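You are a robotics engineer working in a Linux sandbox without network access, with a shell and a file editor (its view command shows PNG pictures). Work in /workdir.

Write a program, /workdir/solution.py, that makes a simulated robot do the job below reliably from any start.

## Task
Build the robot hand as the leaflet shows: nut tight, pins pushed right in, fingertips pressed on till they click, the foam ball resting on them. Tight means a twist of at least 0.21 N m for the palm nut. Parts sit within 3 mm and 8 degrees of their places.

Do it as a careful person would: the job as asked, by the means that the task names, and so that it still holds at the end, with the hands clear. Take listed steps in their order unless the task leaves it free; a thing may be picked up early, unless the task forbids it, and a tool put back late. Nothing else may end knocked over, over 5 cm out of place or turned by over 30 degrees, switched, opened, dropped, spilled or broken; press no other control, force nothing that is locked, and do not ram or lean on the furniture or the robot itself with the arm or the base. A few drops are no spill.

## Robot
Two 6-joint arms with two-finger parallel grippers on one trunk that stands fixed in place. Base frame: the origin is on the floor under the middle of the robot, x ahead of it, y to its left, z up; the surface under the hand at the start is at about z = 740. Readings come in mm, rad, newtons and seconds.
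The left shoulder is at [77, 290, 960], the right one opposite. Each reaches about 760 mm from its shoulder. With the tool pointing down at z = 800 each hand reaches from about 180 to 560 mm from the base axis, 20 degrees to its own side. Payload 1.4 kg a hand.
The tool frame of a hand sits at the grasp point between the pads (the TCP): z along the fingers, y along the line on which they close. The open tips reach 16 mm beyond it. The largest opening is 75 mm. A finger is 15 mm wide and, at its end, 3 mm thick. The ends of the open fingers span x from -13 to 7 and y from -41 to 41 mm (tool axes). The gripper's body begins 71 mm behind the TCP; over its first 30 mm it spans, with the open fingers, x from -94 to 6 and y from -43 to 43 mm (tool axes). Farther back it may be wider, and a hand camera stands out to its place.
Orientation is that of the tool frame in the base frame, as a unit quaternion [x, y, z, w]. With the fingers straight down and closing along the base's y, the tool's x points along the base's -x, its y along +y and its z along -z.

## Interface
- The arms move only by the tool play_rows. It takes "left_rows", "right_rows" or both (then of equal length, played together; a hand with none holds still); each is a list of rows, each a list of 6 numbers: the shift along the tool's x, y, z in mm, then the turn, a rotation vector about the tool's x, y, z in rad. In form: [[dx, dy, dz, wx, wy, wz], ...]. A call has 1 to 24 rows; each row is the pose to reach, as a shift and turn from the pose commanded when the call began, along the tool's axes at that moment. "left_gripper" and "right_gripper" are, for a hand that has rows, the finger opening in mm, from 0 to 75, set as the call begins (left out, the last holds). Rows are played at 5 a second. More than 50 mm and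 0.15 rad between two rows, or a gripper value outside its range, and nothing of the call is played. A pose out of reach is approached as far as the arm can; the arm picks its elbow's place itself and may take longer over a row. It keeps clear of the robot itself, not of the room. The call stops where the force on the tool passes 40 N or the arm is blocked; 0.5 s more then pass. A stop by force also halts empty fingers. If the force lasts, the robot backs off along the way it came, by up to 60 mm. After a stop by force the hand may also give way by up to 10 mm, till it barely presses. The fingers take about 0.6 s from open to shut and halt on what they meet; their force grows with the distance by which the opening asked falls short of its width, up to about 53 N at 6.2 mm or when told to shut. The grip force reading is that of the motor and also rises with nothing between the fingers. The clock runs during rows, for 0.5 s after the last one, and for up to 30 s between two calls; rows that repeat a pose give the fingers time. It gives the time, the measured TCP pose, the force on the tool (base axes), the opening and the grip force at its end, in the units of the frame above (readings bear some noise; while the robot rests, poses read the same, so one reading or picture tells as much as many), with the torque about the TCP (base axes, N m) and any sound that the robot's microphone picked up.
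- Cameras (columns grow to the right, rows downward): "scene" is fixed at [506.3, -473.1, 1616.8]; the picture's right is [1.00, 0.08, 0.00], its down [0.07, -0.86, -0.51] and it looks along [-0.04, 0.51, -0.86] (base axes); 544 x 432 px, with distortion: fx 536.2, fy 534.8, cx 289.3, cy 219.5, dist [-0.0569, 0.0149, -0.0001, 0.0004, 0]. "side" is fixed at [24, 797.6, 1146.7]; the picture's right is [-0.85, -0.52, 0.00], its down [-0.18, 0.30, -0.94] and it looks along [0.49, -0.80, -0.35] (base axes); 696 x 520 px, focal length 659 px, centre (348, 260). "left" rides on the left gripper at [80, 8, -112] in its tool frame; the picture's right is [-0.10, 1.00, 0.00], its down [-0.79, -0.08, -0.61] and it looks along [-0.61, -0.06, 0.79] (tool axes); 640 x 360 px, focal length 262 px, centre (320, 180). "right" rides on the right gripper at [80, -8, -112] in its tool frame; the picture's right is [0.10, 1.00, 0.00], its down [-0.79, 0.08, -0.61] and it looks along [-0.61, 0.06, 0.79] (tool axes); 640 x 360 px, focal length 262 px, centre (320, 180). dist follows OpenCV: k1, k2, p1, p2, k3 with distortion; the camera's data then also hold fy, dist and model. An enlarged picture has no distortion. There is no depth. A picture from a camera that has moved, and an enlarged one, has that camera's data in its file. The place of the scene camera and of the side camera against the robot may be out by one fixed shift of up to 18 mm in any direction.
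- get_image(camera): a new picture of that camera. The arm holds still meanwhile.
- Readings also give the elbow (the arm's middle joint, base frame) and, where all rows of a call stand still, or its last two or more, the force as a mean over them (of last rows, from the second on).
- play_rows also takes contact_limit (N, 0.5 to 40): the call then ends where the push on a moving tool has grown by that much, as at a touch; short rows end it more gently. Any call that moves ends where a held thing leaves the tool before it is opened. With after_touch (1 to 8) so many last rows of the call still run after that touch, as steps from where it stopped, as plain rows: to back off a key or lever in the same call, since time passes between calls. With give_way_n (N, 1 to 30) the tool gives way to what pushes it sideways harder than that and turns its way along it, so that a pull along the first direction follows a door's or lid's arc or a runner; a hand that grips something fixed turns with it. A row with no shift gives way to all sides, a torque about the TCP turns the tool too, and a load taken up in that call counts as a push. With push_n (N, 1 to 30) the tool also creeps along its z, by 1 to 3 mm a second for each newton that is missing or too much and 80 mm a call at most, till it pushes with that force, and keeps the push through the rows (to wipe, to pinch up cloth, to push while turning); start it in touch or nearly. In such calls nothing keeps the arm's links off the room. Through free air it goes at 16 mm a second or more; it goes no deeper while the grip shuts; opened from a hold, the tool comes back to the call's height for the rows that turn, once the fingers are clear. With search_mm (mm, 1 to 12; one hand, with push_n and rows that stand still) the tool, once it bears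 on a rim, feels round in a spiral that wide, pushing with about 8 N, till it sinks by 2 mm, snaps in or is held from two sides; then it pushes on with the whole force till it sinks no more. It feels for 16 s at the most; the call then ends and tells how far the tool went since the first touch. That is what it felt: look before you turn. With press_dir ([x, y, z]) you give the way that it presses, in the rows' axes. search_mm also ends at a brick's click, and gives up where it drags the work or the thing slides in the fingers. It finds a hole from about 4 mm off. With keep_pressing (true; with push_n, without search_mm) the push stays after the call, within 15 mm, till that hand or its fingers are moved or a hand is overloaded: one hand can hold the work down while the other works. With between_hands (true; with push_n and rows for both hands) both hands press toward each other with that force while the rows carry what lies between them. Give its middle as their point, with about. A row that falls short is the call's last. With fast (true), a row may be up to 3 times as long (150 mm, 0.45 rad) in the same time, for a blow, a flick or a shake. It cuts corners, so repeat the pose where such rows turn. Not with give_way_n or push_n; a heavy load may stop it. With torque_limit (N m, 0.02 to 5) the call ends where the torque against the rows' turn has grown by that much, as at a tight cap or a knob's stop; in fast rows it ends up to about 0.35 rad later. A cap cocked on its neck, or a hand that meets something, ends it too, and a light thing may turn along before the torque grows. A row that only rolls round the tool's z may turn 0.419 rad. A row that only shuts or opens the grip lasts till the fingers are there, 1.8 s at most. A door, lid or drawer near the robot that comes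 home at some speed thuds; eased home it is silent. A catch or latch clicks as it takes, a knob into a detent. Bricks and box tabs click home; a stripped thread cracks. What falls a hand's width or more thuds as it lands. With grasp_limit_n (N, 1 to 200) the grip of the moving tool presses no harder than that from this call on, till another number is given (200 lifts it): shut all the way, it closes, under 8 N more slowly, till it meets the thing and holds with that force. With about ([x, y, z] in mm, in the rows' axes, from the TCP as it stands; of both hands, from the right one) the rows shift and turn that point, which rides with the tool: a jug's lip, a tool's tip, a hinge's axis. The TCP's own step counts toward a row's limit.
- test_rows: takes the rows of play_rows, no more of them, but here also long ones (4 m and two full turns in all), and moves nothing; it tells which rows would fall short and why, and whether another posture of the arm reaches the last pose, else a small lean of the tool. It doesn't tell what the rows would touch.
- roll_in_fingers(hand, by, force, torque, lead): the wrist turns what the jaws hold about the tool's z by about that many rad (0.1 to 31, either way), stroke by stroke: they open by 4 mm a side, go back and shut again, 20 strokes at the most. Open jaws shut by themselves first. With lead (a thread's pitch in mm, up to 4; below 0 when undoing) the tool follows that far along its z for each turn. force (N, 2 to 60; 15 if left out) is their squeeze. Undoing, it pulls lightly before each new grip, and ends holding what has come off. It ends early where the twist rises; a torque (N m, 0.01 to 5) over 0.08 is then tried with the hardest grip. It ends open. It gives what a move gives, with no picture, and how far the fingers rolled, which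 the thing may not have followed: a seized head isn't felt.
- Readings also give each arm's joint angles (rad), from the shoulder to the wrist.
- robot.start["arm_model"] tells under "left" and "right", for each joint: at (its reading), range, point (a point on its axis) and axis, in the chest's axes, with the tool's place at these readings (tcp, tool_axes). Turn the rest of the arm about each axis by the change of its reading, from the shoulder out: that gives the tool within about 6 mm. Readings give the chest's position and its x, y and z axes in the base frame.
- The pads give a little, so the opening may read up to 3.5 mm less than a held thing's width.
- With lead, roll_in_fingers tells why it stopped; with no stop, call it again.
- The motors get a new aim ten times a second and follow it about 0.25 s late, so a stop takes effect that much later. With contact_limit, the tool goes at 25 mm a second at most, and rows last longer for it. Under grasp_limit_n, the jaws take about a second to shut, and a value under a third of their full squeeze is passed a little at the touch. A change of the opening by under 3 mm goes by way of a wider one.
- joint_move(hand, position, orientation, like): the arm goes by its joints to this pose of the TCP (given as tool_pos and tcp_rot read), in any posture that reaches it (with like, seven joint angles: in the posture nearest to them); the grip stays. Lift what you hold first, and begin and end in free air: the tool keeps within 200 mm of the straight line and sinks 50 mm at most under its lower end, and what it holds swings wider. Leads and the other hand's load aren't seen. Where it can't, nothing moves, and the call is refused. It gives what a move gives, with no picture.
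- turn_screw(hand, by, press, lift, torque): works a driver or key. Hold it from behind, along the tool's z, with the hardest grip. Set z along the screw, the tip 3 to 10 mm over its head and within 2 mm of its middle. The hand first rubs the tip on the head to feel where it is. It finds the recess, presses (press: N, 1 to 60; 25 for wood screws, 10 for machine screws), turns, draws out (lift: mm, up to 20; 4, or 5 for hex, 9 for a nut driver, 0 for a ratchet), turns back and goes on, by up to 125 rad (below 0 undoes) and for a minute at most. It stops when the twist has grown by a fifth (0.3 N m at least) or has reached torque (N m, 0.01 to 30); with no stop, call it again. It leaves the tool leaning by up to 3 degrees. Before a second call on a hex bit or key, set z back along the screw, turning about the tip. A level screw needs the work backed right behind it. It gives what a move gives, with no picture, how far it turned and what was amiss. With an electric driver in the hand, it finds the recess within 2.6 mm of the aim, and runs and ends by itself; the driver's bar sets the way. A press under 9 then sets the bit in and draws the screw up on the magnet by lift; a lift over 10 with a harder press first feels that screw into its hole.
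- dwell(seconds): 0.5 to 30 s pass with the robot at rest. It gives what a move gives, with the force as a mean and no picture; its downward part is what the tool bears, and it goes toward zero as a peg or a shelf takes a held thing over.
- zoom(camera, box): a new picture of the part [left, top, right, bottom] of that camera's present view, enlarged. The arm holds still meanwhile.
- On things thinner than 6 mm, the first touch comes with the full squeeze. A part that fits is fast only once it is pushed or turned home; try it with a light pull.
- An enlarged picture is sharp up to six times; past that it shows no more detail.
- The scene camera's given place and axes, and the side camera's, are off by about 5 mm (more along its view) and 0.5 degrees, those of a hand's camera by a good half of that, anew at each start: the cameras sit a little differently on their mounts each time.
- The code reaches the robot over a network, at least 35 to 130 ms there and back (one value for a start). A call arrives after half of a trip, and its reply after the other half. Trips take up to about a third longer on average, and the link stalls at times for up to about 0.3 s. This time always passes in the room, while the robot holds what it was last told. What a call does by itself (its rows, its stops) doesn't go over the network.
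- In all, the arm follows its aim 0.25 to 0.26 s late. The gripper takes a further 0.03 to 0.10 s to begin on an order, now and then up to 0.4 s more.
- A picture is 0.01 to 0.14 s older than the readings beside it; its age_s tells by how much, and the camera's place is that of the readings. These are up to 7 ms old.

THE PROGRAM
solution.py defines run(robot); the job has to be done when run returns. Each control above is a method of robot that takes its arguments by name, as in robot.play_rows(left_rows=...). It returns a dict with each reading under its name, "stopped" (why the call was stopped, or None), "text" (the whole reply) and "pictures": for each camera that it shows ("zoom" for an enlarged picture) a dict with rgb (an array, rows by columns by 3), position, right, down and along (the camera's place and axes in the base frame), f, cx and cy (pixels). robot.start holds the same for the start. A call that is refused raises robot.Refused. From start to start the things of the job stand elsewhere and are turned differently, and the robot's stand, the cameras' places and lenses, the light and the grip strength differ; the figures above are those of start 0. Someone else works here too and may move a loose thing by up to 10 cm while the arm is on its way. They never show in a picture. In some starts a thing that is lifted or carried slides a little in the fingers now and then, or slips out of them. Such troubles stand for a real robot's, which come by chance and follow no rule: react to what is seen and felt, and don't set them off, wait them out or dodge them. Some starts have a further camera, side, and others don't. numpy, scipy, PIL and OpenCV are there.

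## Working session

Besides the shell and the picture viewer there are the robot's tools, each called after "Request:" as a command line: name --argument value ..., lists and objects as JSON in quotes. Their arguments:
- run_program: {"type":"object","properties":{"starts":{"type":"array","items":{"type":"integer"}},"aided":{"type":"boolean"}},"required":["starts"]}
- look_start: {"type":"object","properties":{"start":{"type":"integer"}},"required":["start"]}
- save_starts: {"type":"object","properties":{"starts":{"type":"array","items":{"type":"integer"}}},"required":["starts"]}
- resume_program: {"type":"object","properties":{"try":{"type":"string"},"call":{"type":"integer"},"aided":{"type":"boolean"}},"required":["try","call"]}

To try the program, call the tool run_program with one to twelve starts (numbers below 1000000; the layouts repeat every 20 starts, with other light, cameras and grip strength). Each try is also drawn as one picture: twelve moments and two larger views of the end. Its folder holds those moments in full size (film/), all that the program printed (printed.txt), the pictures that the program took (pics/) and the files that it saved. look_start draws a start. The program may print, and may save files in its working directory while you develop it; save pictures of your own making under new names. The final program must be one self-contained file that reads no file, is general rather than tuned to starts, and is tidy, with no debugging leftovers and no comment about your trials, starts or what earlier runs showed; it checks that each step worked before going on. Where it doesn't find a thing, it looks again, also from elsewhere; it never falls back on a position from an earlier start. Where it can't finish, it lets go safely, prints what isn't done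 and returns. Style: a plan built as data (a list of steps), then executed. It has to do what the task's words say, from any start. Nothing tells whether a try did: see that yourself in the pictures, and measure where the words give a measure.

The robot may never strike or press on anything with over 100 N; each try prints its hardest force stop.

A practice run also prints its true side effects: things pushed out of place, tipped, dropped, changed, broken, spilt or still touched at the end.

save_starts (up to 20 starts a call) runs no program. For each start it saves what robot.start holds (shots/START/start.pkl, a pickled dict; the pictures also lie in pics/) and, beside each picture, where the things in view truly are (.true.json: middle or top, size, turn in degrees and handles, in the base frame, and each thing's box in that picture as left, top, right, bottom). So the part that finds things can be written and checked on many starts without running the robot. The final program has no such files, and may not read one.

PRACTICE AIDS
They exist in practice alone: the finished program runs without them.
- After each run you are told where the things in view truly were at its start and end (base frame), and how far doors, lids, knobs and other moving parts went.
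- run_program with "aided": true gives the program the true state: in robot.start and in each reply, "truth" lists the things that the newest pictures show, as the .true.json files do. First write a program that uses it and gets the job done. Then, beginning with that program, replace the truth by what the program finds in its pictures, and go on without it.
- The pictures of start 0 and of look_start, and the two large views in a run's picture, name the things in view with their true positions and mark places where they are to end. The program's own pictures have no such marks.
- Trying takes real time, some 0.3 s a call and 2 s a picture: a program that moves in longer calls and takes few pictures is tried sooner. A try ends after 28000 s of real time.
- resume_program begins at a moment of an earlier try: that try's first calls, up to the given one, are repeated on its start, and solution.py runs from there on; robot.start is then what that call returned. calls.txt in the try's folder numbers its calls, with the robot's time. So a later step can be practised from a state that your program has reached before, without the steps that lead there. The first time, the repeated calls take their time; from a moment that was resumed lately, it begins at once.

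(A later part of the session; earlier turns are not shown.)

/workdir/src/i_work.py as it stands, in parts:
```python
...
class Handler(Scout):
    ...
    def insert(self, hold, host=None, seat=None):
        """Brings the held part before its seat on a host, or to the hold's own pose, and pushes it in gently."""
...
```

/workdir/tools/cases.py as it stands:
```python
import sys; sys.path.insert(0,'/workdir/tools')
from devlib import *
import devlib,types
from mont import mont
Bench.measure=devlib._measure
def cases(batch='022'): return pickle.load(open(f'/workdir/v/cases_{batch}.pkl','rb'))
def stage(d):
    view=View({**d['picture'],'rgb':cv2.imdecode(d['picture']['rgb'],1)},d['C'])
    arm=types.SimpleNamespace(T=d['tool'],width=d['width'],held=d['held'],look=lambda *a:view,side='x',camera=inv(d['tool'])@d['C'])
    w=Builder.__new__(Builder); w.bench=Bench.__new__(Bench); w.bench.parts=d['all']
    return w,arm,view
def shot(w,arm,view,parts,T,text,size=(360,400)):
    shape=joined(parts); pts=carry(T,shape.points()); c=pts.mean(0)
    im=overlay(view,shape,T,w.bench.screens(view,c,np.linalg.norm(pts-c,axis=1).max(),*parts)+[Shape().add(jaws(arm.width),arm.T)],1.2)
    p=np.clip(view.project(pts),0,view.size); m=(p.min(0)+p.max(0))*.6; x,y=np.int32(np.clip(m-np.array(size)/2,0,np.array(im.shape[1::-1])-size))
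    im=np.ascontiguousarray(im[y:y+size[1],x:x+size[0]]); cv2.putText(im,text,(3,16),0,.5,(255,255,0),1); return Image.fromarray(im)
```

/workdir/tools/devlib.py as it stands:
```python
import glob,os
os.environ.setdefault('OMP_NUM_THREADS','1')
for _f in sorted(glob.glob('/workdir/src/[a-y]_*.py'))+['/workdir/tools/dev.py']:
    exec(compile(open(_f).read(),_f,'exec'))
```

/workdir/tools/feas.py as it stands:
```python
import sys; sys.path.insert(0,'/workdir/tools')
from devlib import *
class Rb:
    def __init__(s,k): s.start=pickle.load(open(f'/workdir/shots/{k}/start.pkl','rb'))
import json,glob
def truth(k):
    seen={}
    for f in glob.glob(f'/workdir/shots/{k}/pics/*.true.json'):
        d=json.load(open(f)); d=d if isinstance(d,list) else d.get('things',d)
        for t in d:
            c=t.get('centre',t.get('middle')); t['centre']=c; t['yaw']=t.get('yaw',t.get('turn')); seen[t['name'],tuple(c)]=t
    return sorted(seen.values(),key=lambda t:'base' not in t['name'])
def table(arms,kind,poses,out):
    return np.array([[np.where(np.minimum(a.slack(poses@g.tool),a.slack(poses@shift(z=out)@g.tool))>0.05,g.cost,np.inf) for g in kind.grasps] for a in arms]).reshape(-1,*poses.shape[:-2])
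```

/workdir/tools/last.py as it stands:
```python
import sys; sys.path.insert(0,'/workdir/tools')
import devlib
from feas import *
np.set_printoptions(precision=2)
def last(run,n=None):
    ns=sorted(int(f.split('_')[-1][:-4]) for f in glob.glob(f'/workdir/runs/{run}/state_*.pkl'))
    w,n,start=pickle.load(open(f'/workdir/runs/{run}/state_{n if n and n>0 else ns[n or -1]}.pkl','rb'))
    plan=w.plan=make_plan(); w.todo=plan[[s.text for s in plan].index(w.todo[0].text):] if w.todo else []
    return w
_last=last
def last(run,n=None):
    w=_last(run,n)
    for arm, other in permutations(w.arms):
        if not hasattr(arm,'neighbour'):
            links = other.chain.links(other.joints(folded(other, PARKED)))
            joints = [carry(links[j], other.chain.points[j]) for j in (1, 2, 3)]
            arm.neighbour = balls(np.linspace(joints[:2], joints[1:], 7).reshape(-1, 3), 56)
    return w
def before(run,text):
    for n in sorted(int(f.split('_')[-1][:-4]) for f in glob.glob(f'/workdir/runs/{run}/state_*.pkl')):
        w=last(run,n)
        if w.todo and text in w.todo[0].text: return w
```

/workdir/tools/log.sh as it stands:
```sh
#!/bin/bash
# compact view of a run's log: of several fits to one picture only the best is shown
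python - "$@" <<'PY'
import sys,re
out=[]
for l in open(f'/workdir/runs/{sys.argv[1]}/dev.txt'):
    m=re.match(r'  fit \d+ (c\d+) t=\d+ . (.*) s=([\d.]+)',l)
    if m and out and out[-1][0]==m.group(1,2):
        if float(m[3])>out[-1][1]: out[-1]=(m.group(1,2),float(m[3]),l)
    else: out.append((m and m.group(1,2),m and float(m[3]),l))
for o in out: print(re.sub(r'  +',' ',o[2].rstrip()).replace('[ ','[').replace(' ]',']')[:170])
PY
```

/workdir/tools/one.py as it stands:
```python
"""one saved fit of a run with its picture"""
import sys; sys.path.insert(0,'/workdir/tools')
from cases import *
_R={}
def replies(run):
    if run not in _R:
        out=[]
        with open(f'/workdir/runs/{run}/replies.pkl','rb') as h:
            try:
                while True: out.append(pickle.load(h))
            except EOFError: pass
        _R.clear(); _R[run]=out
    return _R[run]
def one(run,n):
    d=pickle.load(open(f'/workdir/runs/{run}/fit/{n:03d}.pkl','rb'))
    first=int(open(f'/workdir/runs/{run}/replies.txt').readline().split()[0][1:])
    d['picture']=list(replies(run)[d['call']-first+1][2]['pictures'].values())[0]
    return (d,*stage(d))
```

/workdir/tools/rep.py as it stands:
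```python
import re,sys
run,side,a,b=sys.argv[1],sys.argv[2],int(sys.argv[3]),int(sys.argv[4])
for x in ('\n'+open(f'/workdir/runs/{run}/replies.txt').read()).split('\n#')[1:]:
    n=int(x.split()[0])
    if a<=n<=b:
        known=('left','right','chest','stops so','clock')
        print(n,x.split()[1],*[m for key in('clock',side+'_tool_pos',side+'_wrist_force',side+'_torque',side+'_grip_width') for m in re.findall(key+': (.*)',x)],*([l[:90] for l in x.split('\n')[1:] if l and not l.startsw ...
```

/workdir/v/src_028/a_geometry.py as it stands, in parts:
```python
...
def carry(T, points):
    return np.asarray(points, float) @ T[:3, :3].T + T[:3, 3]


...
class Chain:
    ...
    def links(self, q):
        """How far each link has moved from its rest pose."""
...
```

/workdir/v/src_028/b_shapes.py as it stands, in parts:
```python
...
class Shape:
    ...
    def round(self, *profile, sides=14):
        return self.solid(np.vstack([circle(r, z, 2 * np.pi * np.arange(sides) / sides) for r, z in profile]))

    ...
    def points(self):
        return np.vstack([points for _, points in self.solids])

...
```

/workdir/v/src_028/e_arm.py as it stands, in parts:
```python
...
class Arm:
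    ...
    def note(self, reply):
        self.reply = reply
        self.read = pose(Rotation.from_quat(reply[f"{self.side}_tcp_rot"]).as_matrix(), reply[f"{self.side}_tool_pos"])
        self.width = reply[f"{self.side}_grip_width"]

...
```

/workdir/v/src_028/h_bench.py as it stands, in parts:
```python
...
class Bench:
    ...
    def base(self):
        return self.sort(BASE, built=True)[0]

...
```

Request:
run_program --starts '[55,57,58,59,61,62,63,65,66,67]'

```text
start 55: the program ran to its end; ended at 890 s after 614 calls; force stops 0; side effects: none; picture: runs/029_start55/film.png
truly, at the start (base frame, mm): wrist base middle [504.0, 109.0, 787.0], turned 5.0 degrees; palm plate middle [396.0, 321.0, 755.0], turned -180.0 degrees; finger motor middle [586.0, 434.0, 764.0], turned 79.0 degrees; robot finger middle [546.0, -89.0, 795.0], turned -23.0 degrees; knuckle pin middle [283.0, 7.0, 748.0], turned -59.0 degrees; finger motor middle [362.0, 442.0, 764.0], turned -80.0 degrees; robot finger middle [523.0, -144.0, 795.0], turned -23.0 degrees; knuckle pin middle [323.0, -86.0, 748.0], turned -79.0 degrees; finger motor middle [497.0, 210.0, 764.0], turned 67.0 degrees; robot finger middle [499.0, -200.0, 795.0], turned -23.0 degrees; knuckle pin middle [347.0, -22.0, 748.0], turned -100.0 degrees; small foam ball middle [356.0, -333.0, 765.0], turned -24.0 degrees; fingertip middle [534.0, 4.0, 750.0], turned 91.0 degrees; fingertip middle [497.0, 3.0, 750.0], turned -109.0 degrees; fingertip middle [399.0, -29.0, 750.0], turned -53.0 degrees; palm nut middle [463.0, 493.0, 747.0], turned -75.0 degrees
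truly, at the end (base frame, mm): wrist base middle [363.0, 90.0, 787.0], turned -35.0 degrees; palm plate middle [353.0, 90.0, 827.0], turned 85.0 degrees; finger motor middle [341.0, 92.0, 794.0], turned 68.0 degrees; robot finger middle [411.0, -51.0, 747.0], turned -121.0 degrees; knuckle pin middle [281.0, -18.0, 748.0], turned -120.0 degrees; finger motor middle [376.0, 109.0, 794.0], turned -59.0 degrees; robot finger middle [387.0, 124.0, 867.0], turned 55.0 degrees; knuckle pin middle [317.0, -92.0, 748.0], turned -100.0 degrees; finger motor middle [373.0, 69.0, 794.0], turned 44.0 degrees; robot finger middle [321.0, 93.0, 867.0], turned 175.0 degrees; knuckle pin middle [345.0, -128.0, 748.0], turned -64.0 degrees; small foam ball middle [356.0, -333.0, 765.0], turned -24.0 degrees; fingertip middle [534.0, 4.0, 750.0], turned 91.0 degrees; fingertip middle [497.0, 3.0, 750.0], turned -109.0 degrees; fingertip middle [375.0, -41.0, 748.0], turned -82.0 degrees; palm nut middle [363.0, 90.0, 827.0], turned 161.0 degrees
stand the wrist base within reach: simulated drop
put the second motor on the wrist base: the left arm stopped in row 8 (left hand): the held thing left the tool; the commanded pose is now the measured one
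put the third finger on the palm plate: simulated drop
put the third finger on the palm plate: the right arm fell short
put the third finger on the palm plate: the right arm fell short
put the third finger on the palm plate: the finger is not where it was
put the third finger on the palm plate: no grasp takes the finger to its place
put the third finger on the palm plate: no grasp takes the finger to its place
put the third finger on the palm plate: no grasp takes the finger to its place
FAILED at put the third finger on the palm plate

start 57: the program ran to its end; ended at 1525 s after 1054 calls; force stops 1, the hardest at 45 N; side effects: none; picture: runs/029_start57/film.png
truly, at the start (base frame, mm): wrist base middle [516.0, -12.0, 787.0], turned 176.0 degrees; palm plate middle [336.0, 208.0, 755.0], turned -105.0 degrees; finger motor middle [549.0, 288.0, 764.0], turned 38.0 degrees; robot finger middle [545.0, -149.0, 795.0], turned -10.0 degrees; knuckle pin middle [350.0, -18.0, 748.0], turned -89.0 degrees; finger motor middle [538.0, 214.0, 764.0], turned -2.0 degrees; robot finger middle [535.0, -209.0, 795.0], turned -10.0 degrees; knuckle pin middle [379.0, -157.0, 748.0], turned -59.0 degrees; finger motor middle [636.0, 194.0, 764.0], turned 14.0 degrees; robot finger middle [525.0, -268.0, 795.0], turned -10.0 degrees; knuckle pin middle [284.0, -122.0, 748.0], turned -104.0 degrees; small foam ball middle [296.0, -384.0, 765.0], turned 116.0 degrees; fingertip middle [419.0, -92.0, 750.0], turned 175.0 degrees; fingertip middle [450.0, -162.0, 750.0], turned -67.0 degrees; fingertip middle [364.0, -240.0, 750.0], turned -97.0 degrees; palm nut middle [620.0, 93.0, 747.0], turned 25.0 degrees
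truly, at the end (base frame, mm): wrist base middle [349.0, -11.0, 787.0], turned -165.0 degrees; palm plate middle [352.0, -22.0, 827.0], turned -163.0 degrees; finger motor middle [355.0, -33.0, 794.0], turned -150.0 degrees; robot finger middle [379.0, 19.0, 867.0], turned 47.0 degrees; knuckle pin middle [301.0, 10.0, 833.0], turned 164.0 degrees; finger motor middle [365.0, 5.0, 794.0], turned 97.0 degrees; robot finger middle [362.0, -52.0, 867.0], turned -73.0 degrees; knuckle pin middle [355.0, -65.0, 832.0], turned -80.0 degrees; finger motor middle [327.0, -5.0, 794.0], turned 14.0 degrees; robot finger middle [308.0, -2.0, 867.0], turned 167.0 degrees; knuckle pin middle [392.0, 20.0, 832.0], turned 45.0 degrees; small foam ball middle [349.0, -12.0, 946.0], turned -123.0 degrees; fingertip middle [362.0, 1.0, 916.0], turned -59.0 degrees; fingertip middle [333.0, -8.0, 915.0], turned -48.0 degrees; fingertip middle [355.0, -29.0, 916.0], turned -128.0 degrees; palm nut middle [349.0, -11.0, 827.0], turned -17.0 degrees
stand the wrist base within reach: simulated drop
put the third motor on the wrist base: simulated drop
put the palm plate on the wrist base: simulated drop
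put the palm nut on the palm plate: simulated drop
put the third fingertip on the third finger: simulated drop
put the third fingertip on the third finger: the right arm stopped in row 17 (right hand): the force on the tool passed its limit at 45 N (the readings are from after the stop); the commanded pose is now the measured one
put the foam ball on the palm plate: simulated drop
built

start 58: the program ran to its end; ended at 1722 s after 1212 calls; force stops 0; side effects: none; picture: runs/029_start58/film.png
truly, at the start (base frame, mm): wrist base middle [380.0, 135.0, 787.0], turned 153.0 degrees; palm plate middle [502.0, 345.0, 755.0], turned -137.0 degrees; finger motor middle [626.0, 322.0, 764.0], turned -85.0 degrees; robot finger middle [560.0, -41.0, 795.0], turned 14.0 degrees; knuckle pin middle [347.0, 12.0, 748.0], turned -98.0 degrees; finger motor middle [524.0, 111.0, 764.0], turned 86.0 degrees; robot finger middle [574.0, -99.0, 795.0], turned 14.0 degrees; knuckle pin middle [413.0, -34.0, 748.0], turned -72.0 degrees; finger motor middle [572.0, 207.0, 764.0], turned -84.0 degrees; robot finger middle [588.0, -158.0, 795.0], turned 14.0 degrees; knuckle pin middle [387.0, -144.0, 748.0], turned -119.0 degrees; small foam ball middle [556.0, -300.0, 765.0], turned -113.0 degrees; fingertip middle [601.0, 35.0, 750.0], turned -29.0 degrees; fingertip middle [418.0, -87.0, 750.0], turned -110.0 degrees; fingertip middle [498.0, -161.0, 750.0], turned 125.0 degrees; palm nut middle [370.0, 368.0, 747.0], turned -55.0 degrees
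truly, at the end (base frame, mm): wrist base middle [374.0, 52.0, 787.0], turned 122.0 degrees; palm plate middle [373.0, 63.0, 827.0], turned 1.0 degrees; finger motor middle [394.0, 42.0, 794.0], turned -113.0 degrees; robot finger middle [372.0, 95.0, 867.0], turned 91.0 degrees; knuckle pin middle [415.0, 18.0, 833.0], turned -28.0 degrees; finger motor middle [373.0, 76.0, 794.0], turned 174.0 degrees; robot finger middle [410.0, 32.0, 867.0], turned -29.0 degrees; knuckle pin middle [381.0, 105.0, 832.0], turned -84.0 degrees; finger motor middle [354.0, 40.0, 794.0], turned -67.0 degrees; robot finger middle [337.0, 30.0, 867.0], turned -149.0 degrees; knuckle pin middle [323.0, 33.0, 832.0], turned -147.0 degrees; small foam ball middle [373.0, 53.0, 946.0], turned -49.0 degrees; fingertip middle [388.0, 44.0, 915.0], turned -17.0 degrees; fingertip middle [358.0, 43.0, 916.0], turned -173.0 degrees; fingertip middle [372.0, 70.0, 915.0], turned -164.0 degrees; palm nut middle [374.0, 52.0, 827.0], turned -119.0 degrees
stand the wrist base within reach: simulated drop
put the second motor on the wrist base: simulated drop
put the palm plate on the wrist base: simulated drop
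put the palm nut on the palm plate: simulated drop
put the second pin on the palm plate: the pin is not where it was
put the first fingertip on the first finger: the fingertip is not where it was
put the first fingertip on the first finger: simulated drop
put the second fingertip on the second finger: the fingertip does not go in
put the foam ball on the palm plate: simulated drop
built

start 59: the program ran to its end; ended at 1307 s after 936 calls; force stops 0; side effects: bh pin on the floor; picture: runs/029_start59/film.png
truly, at the start (base frame, mm): wrist base middle [371.0, 275.0, 787.0], turned 157.0 degrees; palm plate middle [283.0, 476.0, 755.0], turned -168.0 degrees; finger motor middle [270.0, 142.0, 764.0], turned 171.0 degrees; robot finger middle [479.0, -10.0, 795.0], turned 1.0 degrees; knuckle pin middle [358.0, 108.0, 748.0], turned -86.0 degrees; finger motor middle [549.0, 167.0, 764.0], turned 86.0 degrees; robot finger middle [480.0, -70.0, 795.0], turned 1.0 degrees; knuckle pin middle [211.0, 40.0, 748.0], turned -88.0 degrees; finger motor middle [547.0, 227.0, 764.0], turned 171.0 degrees; robot finger middle [482.0, -129.0, 795.0], turned 1.0 degrees; knuckle pin middle [275.0, 22.0, 748.0], turned -108.0 degrees; small foam ball middle [374.0, -200.0, 765.0], turned -37.0 degrees; fingertip middle [448.0, 136.0, 750.0], turned 133.0 degrees; fingertip middle [439.0, 96.0, 750.0], turned -98.0 degrees; fingertip middle [345.0, 6.0, 750.0], turned 122.0 degrees; palm nut middle [449.0, 558.0, 747.0], turned -122.0 degrees
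truly, at the end (base frame, mm): wrist base middle [367.0, 180.0, 787.0], turned 95.0 degrees; palm plate middle [357.0, 179.0, 827.0], turned 94.0 degrees; finger motor middle [344.0, 178.0, 794.0], turned -36.0 degrees; robot finger middle [324.0, 176.0, 867.0], turned -175.0 degrees; knuckle pin middle [253.0, 194.0, 748.0], turned -96.0 degrees; finger motor middle [377.0, 201.0, 794.0], turned -102.0 degrees; robot finger middle [392.0, 144.0, 867.0], turned -56.0 degrees; knuckle pin middle [314.0, 185.0, 832.0], turned -176.0 degrees; finger motor middle [380.0, 161.0, 794.0], turned 1.0 degrees; robot finger middle [387.0, 218.0, 867.0], turned 64.0 degrees; knuckle pin middle [-531.0, 987.0, 8.0], turned 93.0 degrees; small foam ball middle [374.0, -200.0, 765.0], turned -37.0 degrees; fingertip middle [491.0, 117.0, 750.0], turned 48.0 degrees; fingertip middle [439.0, 96.0, 750.0], turned -98.0 degrees; fingertip middle [345.0, 6.0, 750.0], turned 122.0 degrees; palm nut middle [367.0, 180.0, 827.0], turned 156.0 degrees
stand the wrist base within reach: simulated drop
put the first motor on the wrist base: the motor is not where it was
put the first motor on the wrist base: simulated drop
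put the palm plate on the wrist base: simulated drop
put the palm nut on the palm plate: simulated drop
put the first pin on the palm plate: simulated drop
put the first pin on the palm plate: the pin is not where it was
put the second pin on the palm plate: out of the left arm's reach
put the second pin on the palm plate: out of the left arm's reach
put the second pin on the palm plate: out of the left arm's reach
put the second pin on the palm plate: out of the left arm's reach
put the second pin on the palm plate: out of the left arm's reach
put the second pin on the palm plate: out of the left arm's reach
put the second pin on the palm plate: out of the left arm's reach
FAILED at put the second pin on the palm plate

start 61: the program ran to its end; ended at 1514 s after 1050 calls; force stops 0; side effects: none; picture: runs/029_start61/film.png
truly, at the start (base frame, mm): wrist base middle [464.0, 92.0, 787.0], turned 76.0 degrees; palm plate middle [667.0, 316.0, 755.0], turned 132.0 degrees; finger motor middle [597.0, -92.0, 764.0], turned -58.0 degrees; robot finger middle [521.0, -202.0, 795.0], turned -32.0 degrees; knuckle pin middle [395.0, -14.0, 748.0], turned -158.0 degrees; finger motor middle [585.0, -6.0, 764.0], turned 117.0 degrees; robot finger middle [489.0, -253.0, 795.0], turned -32.0 degrees; knuckle pin middle [346.0, -34.0, 748.0], turned -135.0 degrees; finger motor middle [797.0, 188.0, 764.0], turned -94.0 degrees; robot finger middle [457.0, -304.0, 795.0], turned -32.0 degrees; knuckle pin middle [359.0, -106.0, 748.0], turned -120.0 degrees; small foam ball middle [370.0, -342.0, 765.0], turned -50.0 degrees; fingertip middle [661.0, -91.0, 750.0], turned 11.0 degrees; fingertip middle [534.0, -58.0, 750.0], turned -104.0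 degrees; fingertip middle [422.0, -183.0, 750.0], turned -85.0 degrees; palm nut middle [597.0, 188.0, 747.0], turned 158.0 degrees
truly, at the end (base frame, mm): wrist base middle [344.0, -9.0, 787.0], turned 76.0 degrees; palm plate middle [333.0, -6.0, 827.0], turned 76.0 degrees; finger motor middle [350.0, -31.0, 794.0], turned 6.0 degrees; robot finger middle [373.0, 21.0, 867.0], turned 46.0 degrees; knuckle pin middle [388.0, 22.0, 833.0], turned 48.0 degrees; finger motor middle [321.0, -3.0, 794.0], turned 108.0 degrees; robot finger middle [355.0, -50.0, 867.0], turned -74.0 degrees; knuckle pin middle [294.0, 13.0, 832.0], turned 166.0 degrees; finger motor middle [359.0, 8.0, 794.0], turned 45.0 degrees; robot finger middle [302.0, 1.0, 867.0], turned 166.0 degrees; knuckle pin middle [348.0, -63.0, 832.0], turned -74.0 degrees; small foam ball middle [343.0, -9.0, 946.0], turned 33.0 degrees; fingertip middle [355.0, 3.0, 915.0], turned 34.0 degrees; fingertip middle [348.0, -26.0, 915.0], turned -15.0 degrees; fingertip middle [326.0, -5.0, 915.0], turned 106.0 degrees; palm nut middle [344.0, -9.0, 827.0], turned 98.0 degrees
stand the wrist base within reach: the motor had to be drawn within reach
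stand the wrist base within reach: simulated drop
stand the wrist base within reach: the motor had to be drawn within reach
put the third finger on the palm plate: simulated drop
put the second pin on the palm plate: the right arm fell short
put the second fingertip on the second finger: simulated drop
put the foam ball on the palm plate: simulated drop
built

start 62: the program ran to its end; ended at 838 s after 543 calls; force stops 0; side effects: none; picture: runs/029_start62/film.png
truly, at the start (base frame, mm): wrist base middle [423.0, 139.0, 787.0], turned -9.0 degrees; palm plate middle [344.0, 365.0, 755.0], turned 69.0 degrees; finger motor middle [512.0, -28.0, 764.0], turned -57.0 degrees; robot finger middle [589.0, -156.0, 795.0], turned -5.0 degrees; knuckle pin middle [390.0, -74.0, 748.0], turned -91.0 degrees; finger motor middle [637.0, 0.0, 764.0], turned -120.0 degrees; robot finger middle [584.0, -216.0, 795.0], turned -5.0 degrees; knuckle pin middle [401.0, -124.0, 748.0], turned -80.0 degrees; finger motor middle [564.0, 465.0, 764.0], turned 179.0 degrees; robot finger middle [579.0, -276.0, 795.0], turned -5.0 degrees; knuckle pin middle [323.0, -137.0, 748.0], turned -90.0 degrees; small foam ball middle [476.0, -296.0, 766.0], turned -99.0 degrees; fingertip middle [526.0, 89.0, 750.0], turned 65.0 degrees; fingertip middle [361.0, -4.0, 750.0], turned -97.0 degrees; fingertip middle [522.0, -179.0, 750.0], turned -120.0 degrees; palm nut middle [548.0, 336.0, 747.0], turned -57.0 degrees
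truly, at the end (base frame, mm): wrist base middle [366.0, 53.0, 787.0], turned 0.0 degrees; palm plate middle [366.0, 64.0, 827.0], turned -1.0 degrees; finger motor middle [366.0, 76.0, 794.0], turned -72.0 degrees; robot finger middle [589.0, -156.0, 795.0], turned -5.0 degrees; knuckle pin middle [390.0, -74.0, 748.0], turned -91.0 degrees; finger motor middle [346.0, 41.0, 794.0], turned -102.0 degrees; robot finger middle [464.0, 19.0, 752.0], turned 9.0 degrees; knuckle pin middle [401.0, -124.0, 748.0], turned -80.0 degrees; finger motor middle [386.0, 41.0, 794.0], turned 62.0 degrees; robot finger middle [329.0, 32.0, 867.0], turned -150.0 degrees; knuckle pin middle [323.0, -137.0, 748.0], turned -90.0 degrees; small foam ball middle [476.0, -296.0, 766.0], turned -99.0 degrees; fingertip middle [526.0, 89.0, 750.0], turned 65.0 degrees; fingertip middle [323.0, -73.0, 750.0], turned -96.0 degrees; fingertip middle [522.0, -179.0, 750.0], turned -120.0 degrees; palm nut middle [366.0, 53.0, 827.0], turned 161.0 degrees
put the first motor on the wrist base: the motor is not where it was
put the second finger on the palm plate: simulated drop
put the second finger on the palm plate: no grasp takes the finger to its place
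put the second finger on the palm plate: no grasp takes the finger to its place
put the second finger on the palm plate: no grasp takes the finger to its place
put the second finger on the palm plate: no grasp takes the finger to its place
put the second finger on the palm plate: no grasp takes the finger to its place
put the second finger on the palm plate: no grasp takes the finger to its place
FAILED at put the second finger on the palm plate

start 63: the program ran to its end; ended at 1576 s after 1077 calls; force stops 0; side effects: none; picture: runs/029_start63/film.png
truly, at the start (base frame, mm): wrist base middle [521.0, 89.0, 787.0], turned -135.0 degrees; palm plate middle [330.0, 108.0, 755.0], turned -100.0 degrees; finger motor middle [466.0, -68.0, 764.0], turned -5.0 degrees; robot finger middle [606.0, -104.0, 795.0], turned -14.0 degrees; knuckle pin middle [362.0, -85.0, 748.0], turned -93.0 degrees; finger motor middle [576.0, 218.0, 764.0], turned 110.0 degrees; robot finger middle [592.0, -163.0, 795.0], turned -14.0 degrees; knuckle pin middle [285.0, -134.0, 748.0], turned -107.0 degrees; finger motor middle [573.0, 313.0, 764.0], turned -135.0 degrees; robot finger middle [578.0, -221.0, 795.0], turned -14.0 degrees; knuckle pin middle [314.0, -214.0, 748.0], turned -92.0 degrees; small foam ball middle [476.0, -273.0, 765.0], turned -4.0 degrees; fingertip middle [421.0, -68.0, 750.0], turned -68.0 degrees; fingertip middle [407.0, 5.0, 750.0], turned -103.0 degrees; fingertip middle [513.0, -93.0, 750.0], turned -78.0 degrees; palm nut middle [471.0, 352.0, 747.0], turned 123.0 degrees
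truly, at the end (base frame, mm): wrist base middle [354.0, 50.0, 787.0], turned -126.0 degrees; palm plate middle [362.0, 43.0, 827.0], turned -126.0 degrees; finger motor middle [373.0, 36.0, 794.0], turned -12.0 degrees; robot finger middle [389.0, 24.0, 867.0], turned -36.0 degrees; knuckle pin middle [391.0, 10.0, 832.0], turned -36.0 degrees; finger motor middle [332.0, 40.0, 794.0], turned 72.0 degrees; robot finger middle [358.0, 91.0, 867.0], turned 84.0 degrees; knuckle pin middle [301.0, 36.0, 833.0], turned -162.0 degrees; finger motor middle [356.0, 73.0, 794.0], turned 138.0 degrees; robot finger middle [315.0, 32.0, 867.0], turned -156.0 degrees; knuckle pin middle [369.0, 101.0, 832.0], turned 85.0 degrees; small foam ball middle [354.0, 49.0, 945.0], turned 54.0 degrees; fingertip middle [356.0, 66.0, 915.0], turned -40.0 degrees; fingertip middle [338.0, 42.0, 915.0], turned -56.0 degrees; fingertip middle [370.0, 38.0, 916.0], turned -80.0 degrees; palm nut middle [354.0, 50.0, 827.0], turned 14.0 degrees
stand the wrist base within reach: simulated drop
stand the wrist base within reach: simulated drop
put the second motor on the wrist base: simulated drop
put the palm nut on the palm plate: simulated drop
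put the first pin on the palm plate: the right arm fell short
put the first pin on the palm plate: the right arm fell short
put the first pin on the palm plate: simulated drop
put the foam ball on the palm plate: simulated drop
built

start 65: the program ran to its end; ended at 1505 s after 1087 calls; force stops 0; side effects: none; picture: runs/029_start65/film.png
truly, at the start (base frame, mm): wrist base middle [571.0, -15.0, 787.0], turned -55.0 degrees; palm plate middle [376.0, 198.0, 755.0], turned 140.0 degrees; finger motor middle [648.0, 182.0, 764.0], turned 172.0 degrees; robot finger middle [544.0, -192.0, 795.0], turned 9.0 degrees; knuckle pin middle [368.0, 2.0, 748.0], turned -89.0 degrees; finger motor middle [594.0, 189.0, 764.0], turned -28.0 degrees; robot finger middle [553.0, -252.0, 795.0], turned 9.0 degrees; knuckle pin middle [350.0, -141.0, 748.0], turned -69.0 degrees; finger motor middle [668.0, 287.0, 764.0], turned -87.0 degrees; robot finger middle [562.0, -311.0, 795.0], turned 9.0 degrees; knuckle pin middle [436.0, -241.0, 748.0], turned -115.0 degrees; small foam ball middle [343.0, -316.0, 766.0], turned -123.0 degrees; fingertip middle [449.0, -54.0, 750.0], turned -179.0 degrees; fingertip middle [444.0, -108.0, 750.0], turned -64.0 degrees; fingertip middle [384.0, -208.0, 750.0], turned -90.0 degrees; palm nut middle [453.0, 447.0, 747.0], turned -150.0 degrees
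truly, at the end (base frame, mm): wrist base middle [346.0, 4.0, 787.0], turned -7.0 degrees; palm plate middle [336.0, 0.0, 827.0], turned 113.0 degrees; finger motor middle [364.0, -9.0, 794.0], turned 137.0 degrees; robot finger middle [380.0, -21.0, 867.0], turned -37.0 degrees; knuckle pin middle [294.0, -8.0, 832.0], turned -155.0 degrees; finger motor middle [324.0, -5.0, 794.0], turned -104.0 degrees; robot finger middle [307.0, -13.0, 867.0], turned -157.0 degrees; knuckle pin middle [361.0, 55.0, 833.0], turned 84.0 degrees; finger motor middle [348.0, 27.0, 794.0], turned -159.0 degrees; robot finger middle [351.0, 46.0, 867.0], turned 83.0 degrees; knuckle pin middle [383.0, -36.0, 832.0], turned -38.0 degrees; small foam ball middle [346.0, 3.0, 946.0], turned 92.0 degrees; fingertip middle [330.0, -4.0, 916.0], turned -173.0 degrees; fingertip middle [348.0, 21.0, 915.0], turned 144.0 degrees; fingertip middle [360.0, -7.0, 916.0], turned -77.0 degrees; palm nut middle [346.0, 4.0, 827.0], turned 103.0 degrees
stand the wrist base within reach: simulated drop
put the third motor on the wrist base: simulated drop
put the palm plate on the wrist base: the left arm stopped in row 2 (left hand): the held thing left the tool; the commanded pose is now the measured one
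put the palm nut on the palm plate: simulated drop
put the third fingertip on the third finger: simulated drop
put the foam ball on the palm plate: simulated drop
built

start 66: the program ran to its end; ended at 1385 s after 933 calls; force stops 0; side effects: none; picture: runs/029_start66/film.png
truly, at the start (base frame, mm): wrist base middle [476.0, 118.0, 787.0], turned 94.0 degrees; palm plate middle [450.0, 338.0, 755.0], turned -15.0 degrees; finger motor middle [615.0, 153.0, 764.0], turned -59.0 degrees; robot finger middle [606.0, 11.0, 795.0], turned 3.0 degrees; knuckle pin middle [369.0, -5.0, 748.0], turned -111.0 degrees; finger motor middle [528.0, 516.0, 764.0], turned 57.0 degrees; robot finger middle [608.0, -49.0, 795.0], turned 3.0 degrees; knuckle pin middle [361.0, -72.0, 748.0], turned -93.0 degrees; finger motor middle [291.0, 191.0, 764.0], turned -85.0 degrees; robot finger middle [611.0, -109.0, 795.0], turned 3.0 degrees; knuckle pin middle [295.0, -68.0, 748.0], turned -86.0 degrees; small foam ball middle [554.0, -219.0, 765.0], turned 58.0 degrees; fingertip middle [570.0, 96.0, 750.0], turned -70.0 degrees; fingertip middle [315.0, 15.0, 750.0], turned -90.0 degrees; fingertip middle [434.0, -41.0, 750.0], turned 160.0 degrees; palm nut middle [328.0, 406.0, 747.0], turned -103.0 degrees
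truly, at the end (base frame, mm): wrist base middle [384.0, 158.0, 787.0], turned 93.0 degrees; palm plate middle [389.0, 167.0, 827.0], turned -27.0 degrees; finger motor middle [397.0, 138.0, 794.0], turned -82.0 degrees; robot finger middle [341.0, 155.0, 867.0], turned -177.0 degrees; knuckle pin middle [369.0, -5.0, 748.0], turned -111.0 degrees; finger motor middle [361.0, 156.0, 794.0], turned 32.0 degrees; robot finger middle [608.0, -49.0, 795.0], turned 3.0 degrees; knuckle pin middle [361.0, -72.0, 748.0], turned -93.0 degrees; finger motor middle [394.0, 178.0, 794.0], turned -6.0 degrees; robot finger middle [459.0, 88.0, 756.0], turned 46.0 degrees; knuckle pin middle [295.0, -68.0, 748.0], turned -86.0 degrees; small foam ball middle [554.0, -219.0, 765.0], turned 58.0 degrees; fingertip middle [570.0, 96.0, 750.0], turned -70.0 degrees; fingertip middle [315.0, 15.0, 750.0], turned -90.0 degrees; fingertip middle [434.0, -41.0, 750.0], turned 160.0 degrees; palm nut middle [384.0, 158.0, 827.0], turned 10.0 degrees
put the palm nut on the palm plate: the left arm stopped in row 10 (left hand): the held thing left the tool; the commanded pose is now the measured one
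put the palm nut on the palm plate: the palm nut lies the other way round
put the first finger on the palm plate: simulated drop
put the first finger on the palm plate: not to be found: finger
put the second finger on the palm plate: the finger is not where it was
put the second finger on the palm plate: the finger is not where it was
put the second finger on the palm plate: not to be found: finger
put the second finger on the palm plate: the finger is not where it was
put the second finger on the palm plate: the finger is not where it was
put the second finger on the palm plate: the finger is not where it was
put the second finger on the palm plate: the finger is not where it was
FAILED at put the second finger on the palm plate

start 67: the program ran to its end; ended at 997 s after 730 calls; force stops 6, the hardest at 56 N; side effects: none; picture: runs/029_start67/film.png
truly, at the start (base frame, mm): wrist base middle [251.0, 153.0, 787.0], turned 84.0 degrees; palm plate middle [325.0, 383.0, 755.0], turned -143.0 degrees; finger motor middle [562.0, 311.0, 764.0], turned -113.0 degrees; robot finger middle [505.0, 103.0, 795.0], turned 1.0 degrees; knuckle pin middle [388.0, 126.0, 748.0], turned -94.0 degrees; finger motor middle [423.0, 243.0, 764.0], turned -172.0 degrees; robot finger middle [505.0, 43.0, 795.0], turned 1.0 degrees; knuckle pin middle [371.0, 28.0, 748.0], turned -66.0 degrees; finger motor middle [467.0, 369.0, 764.0], turned 19.0 degrees; robot finger middle [506.0, -17.0, 795.0], turned 1.0 degrees; knuckle pin middle [254.0, -80.0, 748.0], turned -112.0 degrees; small foam ball middle [440.0, -258.0, 765.0], turned 68.0 degrees; fingertip middle [282.0, 29.0, 750.0], turned -81.0 degrees; fingertip middle [426.0, 61.0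, 750.0], turned -114.0 degrees; fingertip middle [461.0, -109.0, 750.0], turned -125.0 degrees; palm nut middle [307.0, 551.0, 747.0], turned -132.0 degrees
truly, at the end (base frame, mm): wrist base middle [397.0, 270.0, 787.0], turned 104.0 degrees; palm plate middle [404.0, 261.0, 827.0], turned -137.0 degrees; finger motor middle [374.0, 264.0, 794.0], turned -88.0 degrees; robot finger middle [354.0, 259.0, 867.0], turned -166.0 degrees; knuckle pin middle [388.0, 126.0, 748.0], turned -94.0 degrees; finger motor middle [403.0, 292.0, 794.0], turned -89.0 degrees; robot finger middle [427.0, 237.0, 867.0], turned -47.0 degrees; knuckle pin middle [371.0, 28.0, 748.0], turned -66.0 degrees; finger motor middle [412.0, 253.0, 794.0], turned -6.0 degrees; robot finger middle [409.0, 310.0, 867.0], turned 73.0 degrees; knuckle pin middle [182.0, 167.0, 748.0], turned 122.0 degrees; small foam ball middle [440.0, -258.0, 765.0], turned 68.0 degrees; fingertip middle [282.0, 29.0, 750.0], turned -81.0 degrees; fingertip middle [426.0, 61.0, 750.0], turned -114.0 degrees; fingertip middle [461.0, -109.0, 750.0], turned -125.0 degrees; palm nut middle [397.0, 270.0, 827.0], turned 96.0 degrees
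stand the wrist base within reach: simulated drop
put the second motor on the wrist base: simulated drop
put the palm nut on the palm plate: simulated drop
put the first pin on the palm plate: simulated drop
put the first pin on the palm plate: the left arm stopped in row 17 (left hand): the force on the tool passed its limit at 53 N (the readings are from after the stop); the commanded pose is now the measured one
put the first pin on the palm plate: the left arm stopped in row 4 (left hand): the force on the tool passed its limit at 51 N (the readings are from after the stop); the commanded pose is now the measured one
put the first pin on the palm plate: the left arm stopped in row 5 (left hand): the force on the tool passed its limit at 41 N (the readings are from after the stop); the commanded pose is now the measured one
put the first pin on the palm plate: the left arm stopped in row 5 (left hand): the force on the tool passed its limit at 56 N (the readings are from after the stop); the commanded pose is now the measured one
put the first pin on the palm plate: the left arm stopped in row 5 (left hand): the force on the tool passed its limit at 50 N (the readings are from after the stop); the commanded pose is now the measured one
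put the first pin on the palm plate: the left arm stopped in row 6 (left hand): the force on the tool passed its limit at 56 N (the readings are from after the stop); the commanded pose is now the measured one
FAILED at put the first pin on the palm plate
```

```bash
cd /workdir; for r in 67 57; do bash tools/log.sh 029_start$r | grep -m1 -B7 -A2 "passed its limit" | cut -c1-170; echo; done; grep -h "setback.*passed its" runs/029_start{67,57}/dev.txt | sed 's/.*measured one//' | cut -c1-120; bash tools/log.sh 029_start59 | grep -A14 "drop pin" | cut -c1-150;  bash tools/log.sh 029_start59 | grep -m1 -B12 -A2 "out of the left" | cut -c1-170
```

```text
 fit 312 c670 t=925 l pin s=0.69 n=173 d=[1.1 -1. -1.7] r=[-0.6 -0.7 -0.2] z=6.3 tilt=[49.5 -28.8]
 fit 313 c673 t=927 l pin s=0.68 n=170 d=[0.5 -0.3 0.2] r=[-0.1 -0.1 0.] z=6.5 tilt=[49.5 -28.8]
 pick pin l lean -0 open 38 cost 0.00 w=17.0 at [313.2 112.9]
### simulated drop pin 22 33
### at [331.8 267.5 965.1]
 call 680 play_rows None {'heard': 'thud'}
!!! setback simulated drop dropping < fly < travel < insert < g < mount < work
 call 722 play_rows stopped in row 17 (left hand): the force on the tool passed its limit at 53 N (the readings are from after the stop); the commanded pose is now the me
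!!! setback the left arm stopped in row 17 (left hand): the force on the tool passed its limit at 53 N (the readings are from after the stop); the commanded pose is now t
 call 723 play_rows stopped in row 4 (left hand): the force on the tool passed its limit at 51 N (the readings are from after the stop); the commanded pose is now the mea

 fit 401 c941 t=1359 r fingertip s=0.90 n=66 d=[-0.4 0.1 0.7] r=[0. -0.1 0.1] z=0.5 tilt=[-0.8 -0.3]
 pick fingertip r lean 11 open 36 cost 0.02 w=14.8 at [361.6 -244.]
### simulated drop fingertip 14 19
### at [365.8 -116.2 945.]
 call 949 play_rows None {'heard': 'thud'}
!!! setback simulated drop dropping < fly < travel < insert < g < mount < work
 tight route [30, 30, 30, 30, 30, 30, 30, 30, 30, 30, 30, 30, 30, 30, 30, 30, 30, 30, 30, 30, 30, 30, 30, 30, 30, 30, 30, 30, 30, 16, 3, 0, -1, 3, 4]
 call 958 play_rows stopped in row 17 (right hand): the force on the tool passed its limit at 45 N (the readings are from after the stop); the commanded pose is now the m
!!! setback the right arm stopped in row 17 (right hand): the force on the tool passed its limit at 45 N (the readings are from after the stop); the commanded pose is now
 fit 402 c964 t=1412 l fingertip s=0.77 n=57 d=[1.9 0.2 1.7] r=[-1.1 1.6 -0.4] z=1.2 tilt=[0.7 0.3]

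 play < sweep < dropping < fly < travel < reach_for < draw_in < unblock < fetch < mount < work
 play < sweep < dropping < fly < travel < reach_for < draw_in < unblock < fetch < mount < work
 play < sweep < dropping < fly < travel < reach_for < draw_in < unblock < fetch < mount < work
 play < sweep < dropping < fly < travel < reach_for < draw_in < unblock < fetch < mount < work
 play < sweep < dropping < fly < travel < reach_for < draw_in < unblock < fetch < mount < work
 play < sweep < dropping < fly < travel < reach_for < draw_in < unblock < fetch < mount < work
 play < sweep < dropping < fly < travel < reach_for < pick < g < fetch < mount < work
### simulated drop pin 27 39
### at [305.3 192.6 969.]
 call 768 play_rows None {'heard': 'thud, thud'}
 call 769 play_rows None {'heard': 'thud'}
!!! setback simulated drop dropping < fly < travel < insert < g < mount < work
 fit 334 c808 t=1126 r pin s=0.59 n=170 d=[-0.1 0.7 -1.3] r=[0.4 -0.4 -0.2] z=6.6 tilt=[0.2 57.3]
 fit 335 c810 t=1127 r pin s=0.61 n=169 d=[-0.1 0.8 0.1] r=[0.2 0.1 0.2] z=6.7 tilt=[0.1 57.3]
 pick pin r lean -11 open 38 cost 0.20 w=17.0 at [224.8 98.4]
 fit 337 c820 t=1142 r pin* s=0.64 n=144 d=[-0.3 0. -0.2] r=[0.2 -0.5 0.1] z=50.0 tilt=[57.3 0.4]
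 call 821 play_rows None {'the right forearm leant on something, up to 6 N': ''}
 call 822 play_rows None {'the right forearm leant on something, up to 10 N': ''}
 call 823 play_rows None {'the right forearm leant on something, up to 10 N': ''}
 call 824 play_rows None {'the right forearm leant on something, up to 12 N': ''}
 call 825 play_rows None {'the right forearm leant on something, up to 14 N': ''}
 call 826 play_rows None {'the right forearm leant on something, up to 13 N': ''}
 press c911 aim 23 True at 21.7 side=[-0.5 -0. -1.] push 1.2 F=[-1.1, -0.1, -1.1]
 press c913 aim 14 True at 12.6 side=[0.8 0.1 -0.9] push 1.2 F=[-0.3, 0.3, -1.3]
 press c915 aim 0 True at 0.1 side=[-0.4 -0. -1.] push 1.2 F=[-1.0, 2.0, -0.7]
 fit 355 c917 t=1272 l pin* s=0.00 n=0 d=[0. 0. 0.] r=[0. 0. 0.] z=90.4 tilt=[-4.3 57.1]
 insert l lean 0 open 38 cost 0.41 load=[0.2 -2.8 -0.] F=[-0.9, 2.7, 0.3]
 fit 356 c924 t=1284 l wrist base+5 s=0.67 n=1056 d=[1.3 0.6 0.1] r=[-0.2 -0.1 -0.] z=0.1 tilt=[-0.1 0.2]
 fit 357 c924 t=1284 l pin s=0.81 n=82 d=[-0.6 0.1 -0.] r=[-1.3 2.1 1.2] z=92.2 tilt=[-5.8 57.]
 inspect pin 0.14
=== saved after put the first pin on the palm plate t=1284 cpu=133 924
 fit 372 c927 t=1288 l wrist base+6 s=0.67 n=1013 d=[-1.3 1.5 -0.7] r=[-0. 0.1 0.4] z=-0.7 tilt=[0.1 0.]
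 fit 373 c930 t=1290 l wrist base+6 s=0.66 n=960 d=[0.1 -0.5 -0.4] r=[-0. -0.1 0.1] z=-0.4 tilt=[-0.1 0.]
=== saved after push the first pin right in t=1301 cpu=134 935
!!! setback out of the left arm's reach joints < route < route < fly < travel < reach_for < draw_in < unblock < fetch < mount < work
!!! setback out of the left arm's reach joints < route < route < fly < travel < reach_for < draw_in < unblock < fetch < mount < work
!!! setback out of the left arm's reach joints < route < route < fly < travel < reach_for < draw_in < unblock < fetch < mount < work
```

```bash
cd /workdir; grep -c "leant\|lean on\|struck\|rammed" runs/02[2-9]*/dev.txt | grep -v ":0"; cat runs/02[2-9]*/dev.txt | grep "^ *call" | grep -o "{.*" | sed 's/[0-9.]\+/N/g' | cut -c1-130 | sort | uniq -c | sort -rn | head -20; bash tools/log.sh 029_start59 | sed -n '/call 826/,/press c911/p' | cut -c1-130 | head -24; python tools/rep.py 029_start57 right 956 959; python tools/rep.py 029_start67 left 721 724; python tools/rep.py 029_start59 right 819 822
```

```text
runs/025_start37/dev.txt:6
runs/029_start57/dev.txt:5
runs/029_start59/dev.txt:14
runs/029_start61/dev.txt:2
     66 {'heard': 'snap'}
     56 {}
     27 {'the right forearm leant on something, up to N N': ''}
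     17 {'heard': 'thud'}
      8 {'right hand out of reach, approached as far as the arm can': 'row N (row N: the arm would meet the other arm; short by N mm and N
      4 {'right hand out of reach, approached as far as the arm can': "row N (row N: the arm would meet the robot's body; short by N mm an
      2 {'right hand out of reach, approached as far as the arm can': 'row N (row N: joint N at its end (N is at the shoulder); short by N
      2 {'left hand out of reach, approached as far as the arm can': "row N (row N: the arm would meet the robot's body; short by N mm and
      1 {'left hand out of reach, approached as far as the arm can': 'row N (row N: joint N at its end (N is at the shoulder); short by N 
      1 {'heard': 'thud, thud'}
 call 826 play_rows None {'the right forearm leant on something, up to 13 N': ''}
 put_down r lean -11 open 38 cost 0.08 at [250.9 93.] yaw 180
 fit 338 c833 t=1167 l pin s=0.01 n=173 d=[1. 0.4 -0.9] r=[-0.1 0.1 0.6] z=7.0 tilt=[57.3 0.6]
!!! setback the pin is not where it was sight < reach_for < pick < g < fetch < mount < work
 fit 339 c845 t=1188 l pin s=0.65 n=159 d=[3.1 -4.1 3.1] r=[-0. 0. 0.9] z=9.1 tilt=[-57.3 -2.]
 fit 340 c847 t=1189 l pin s=0.68 n=159 d=[0.7 0. 0.2] r=[0.2 -0.1 0.3] z=9.3 tilt=[-57.2 -2.3]
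 pick pin l lean -22 open 38 cost 0.18 w=17.0 at [206.5 37.9]
 fit 341 c856 t=1197 l pin* s=0.77 n=130 d=[-0.1 -0. 0.3] r=[-2. -1.4 -0.3] z=47.5 tilt=[-49.7 -28.5]
 put_down l lean -22 open 38 cost 0.21 at [260.8 48.] yaw 30
 fit 343 c868 t=1217 l pin s=0.65 n=171 d=[2.1 -4.8 -2.3] r=[-0.4 1.4 -0.2] z=5.7 tilt=[-49.7 -28.4]
 fit 344 c870 t=1218 l pin s=0.61 n=165 d=[0.1 -0. 0.2] r=[-0.4 0.1 0.] z=6.0 tilt=[-49.7 -28.5]
 pick pin l lean 11 open 38 cost 0.17 w=16.8 at [260.6 48.7]
 fit 345 c881 t=1233 l pin* s=0.73 n=141 d=[-0.5 0.5 1.] r=[0.2 0.6 0.1] z=51.8 tilt=[29.2 -49.3]
 put_down l lean 11 open 38 cost 0.08 at [269. 66.8] yaw 120
 fit 347 c890 t=1242 l pin s=0.71 n=172 d=[0.5 -2.2 -1.3] r=[-0.7 -0.4 0.5] z=6.7 tilt=[29.1 -49.3]
 fit 348 c893 t=1244 l pin s=0.67 n=170 d=[0. -0.2 0.3] r=[-0.2 0.2 -0.4] z=7.0 tilt=[28.8 -49.5]
 pick pin l lean -0 open 38 cost 0.00 w=17.0 at [270.2 65.5]
 fit 349 c901 t=1258 l pin* s=0.72 n=147 d=[-0. 0. -0.6] r=[0.7 -0.6 -0.1] z=95.6 tilt=[-5.6 57.]
 fit 351 c902 t=1258 l wrist base+5 s=0.72 n=335 d=[-1.2 1. -0.9] r=[-0.1 0.3 -0.5] z=-0.9 tilt=[0.3 0.1]
 fit 352 c904 t=1259 l pin* s=0.70 n=128 d=[0. -0.1 0.2] r=[0.1 -0.3 -0.3] z=93.0 tilt=[-5.1 57.1]
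 fit 354 c905 t=1259 l palm plate+5 s=0.69 n=166 d=[-0.3 -0.6 -0.1] r=[0.3 -0.2 0.1] z=70.5 tilt=[-0. -0.1]
 press c911 aim 23 True at 21.7 side=[-0.5 -0. -1.] push 1.2 F=[-1.1, -0.1, -1.1]
956 zoom
957 play_rows 1385.1 [246.2, -135.5, 1133.5] [-0.2, 0.9, 1.1] [-0.01, 0.0, 0.0] 35.8
958 play_rows 1389.0 [342.2, -83.2, 897.8] [-1.3, -1.9, 3.1] [0.03, -0.03, -0.03] 35.8 stopped in row 17 (right hand): the force on the tool passed its limit at 45 N (the readin
959 play_rows 1398.4 [101.7, -527.7, 1038.9] [0.4, 0.4, 0.1] [-0.04, -0.02, 0.02] 35.8
721 zoom
722 play_rows 973.9 [772.8, 202.1, 959.0] [0.3, 0.2, 0.6] [0.01, 0.07, -0.02] 0.0 stopped in row 17 (left hand): the force on the tool passed its limit at 53 N (the reading
723 play_rows 976.8 [773.5, 200.6, 961.2] [-1.3, 0.5, -0.1] [0.03, 0.14, 0.04] 0.0 stopped in row 4 (left hand): the force on the tool passed its limit at 51 N (the readings
724 play_rows 979.8 [787.3, 200.2, 977.5] [1.6, 0.4, 0.6] [0.01, 0.06, -0.01] 0.0 stopped in row 5 (left hand): the force on the tool passed its limit at 41 N (the readings
819 play_rows 1142.5 [250.3, 106.2, 806.2] [0.1, -0.4, 0.2] [0.01, 0.01, 0.03] 17.0
820 zoom
821 play_rows 1143.8 [258.7, 118.9, 792.8] [0.0, -0.7, 0.8] [-0.01, -0.02, 0.03] 17.0 the right forearm leant on something, up to 6 N
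822 play_rows 1144.6 [257.7, 118.9, 791.4] [-0.6, -1.5, 2.2] [0.04, 0.03, -0.01] 17.0 the right forearm leant on something, up to 10 N
```

```bash
cd /workdir; cat > /tmp/l1.py <<'E'
import sys; sys.path.insert(0,'/workdir/tools')
from last import *
from one import replies
for run in ('025_start37','029_start57','029_start59','029_start61','028_start51','029_start55','029_start63','022_start33','022_start35'):
    R=replies(run); prev=-9
    ns=sorted(int(f.split('_')[-1][:-4]) for f in glob.glob(f'/workdir/runs/{run}/state_*.pkl'))
    for n,(name,k,r) in enumerate(R[1:],1):
        key=[a+' '+str(b) for a,b in r.items() if 'leant' in a or 'out of reach' in a]
        if key and n>prev+3:
            side='right' if 'right' in key[0] else 'left'
            try: w=last(run,max(m for m in ns if m<n))
            except Exception: continue
            arm=w.arms[side=='right']; arm.note(r); L=arm.chain.links(arm.q); P=[carry(L[j],arm.chain.points[j]) for j in (2,3,4)]
            print(run[4:],n,key[0][-75:-25] if 'reach' in key[0] else key[0][-12:],'foot',arm.chain.points[0].round(),'el/kn/wr',*np.round(P).astype(int),'tcp',arm.read[:3,3].round(),'q',arm.q,'base',w.bench.base.T[:2,3].round())
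        if key: prev=n
E
python /tmp/l1.py | sed 's/  */ /g; s/\. / /g; s/\.\]/]/g'
```

```text
start37 737 , up to 7 N foot [ 60 -300 919] el/kn/wr [ 158 -178 1186] [ 273 -36 1011] [295 -9 935] tcp [ 276 -101 777] q [ 0.89 0.54 2.03 0.63 1.66 -0.7 ] base [346 13]
start57 806 , up to 5 N foot [ 60 -300 919] el/kn/wr [ 160 -204 1196] [ 283 -86 1009] [313 -57 937] tcp [ 266 -117 768] q [ 0.76 0.47 2.18 0.46 1.56 -0.31] base [349 -15]
start59 744 , up to 6 N foot [ 60 -300 919] el/kn/wr [ 171 -98 1120] [ 280 102 1012] [296 131 935] tcp [275 37 777] q [ 1.07 0.92 1.33 0.97 1.61 -0.47] base [373 175]
start59 821 , up to 6 N foot [ 60 -300 919] el/kn/wr [ 196 -100 1103] [ 331 97 1021] [353 130 948] tcp [259 119 793] q [0.97 1 1.14 0.99 1.35 0.98] base [373 175]
start61 696 (row 19: the arm would meet the robot's body; sho foot [ 60 -300 919] el/kn/wr [ 118 -219 1212] [ 233 -61 1053] [257 -28 979] tcp [254 -95 812] q [ 0.94 0.31 2.19 0.64 1.55 -1.18] base [370 -10]
start61 759 , up to 6 N foot [ 60 -300 919] el/kn/wr [ 160 -203 1195] [ 276 -89 1002] [306 -60 930] tcp [ 258 -119 761] q [ 0.77 0.47 2.21 0.42 1.55 -0.3 ] base [370 -9]
start51 676 (row 14: the arm would meet the robot's body; sho foot [ 60 -300 919] el/kn/wr [ 96 -269 1223] [ 235 -149 1051] [ 265 -123 977] tcp [ 276 -180 812] q [ 0.71 0.1 2.46 0.58 1.62 -1.8 ] base [351 28]
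start55 584 17: joint 4 at its end (1 is at the shoulder); sho foot [ 60 -300 919] el/kn/wr [ 255 -153 1099] [ 226 -175 849] [ 293 -125 856] tcp [409 -42 754] q [ 0.65 1.02 2.51 -1.54 1.85 1.66] base [367 75]
start55 597 : joint 4 at its end (1 is at the shoulder); short foot [ 60 -300 919] el/kn/wr [ 255 -157 1103] [ 219 -184 854] [ 287 -134 858] tcp [400 -51 753] q [ 0.63 1 2.56 -1.54 1.82 1.68] base [367 75]
start63 673 (row 14: the arm would meet the robot's body; sho foot [ 60 -300 919] el/kn/wr [ 102 -249 1220] [ 217 -110 1044] [245 -76 972] tcp [ 268 -112 805] q [ 0.88 0.18 2.41 0.5 1.57 -1.97] base [346 55]
start33 755 (row 20: the arm would meet the robot's body; sho foot [ 60 300 919] el/kn/wr [ 108 225 1215] [ 211 65 1050] [233 29 977] tcp [235 94 808] q [ 1 0.26 2.26 0.58 1.56 -1.07] base [326 -11]
start35 266 (row 2: the arm would meet the robot's body; short foot [ 60 300 919] el/kn/wr [ 116 187 1202] [ 202 15 1038] [221 -23 966] tcp [275 26 808] q [ 1.11 0.42 2.1 0.59 1.75 -1.9 ] base [308 34]
```

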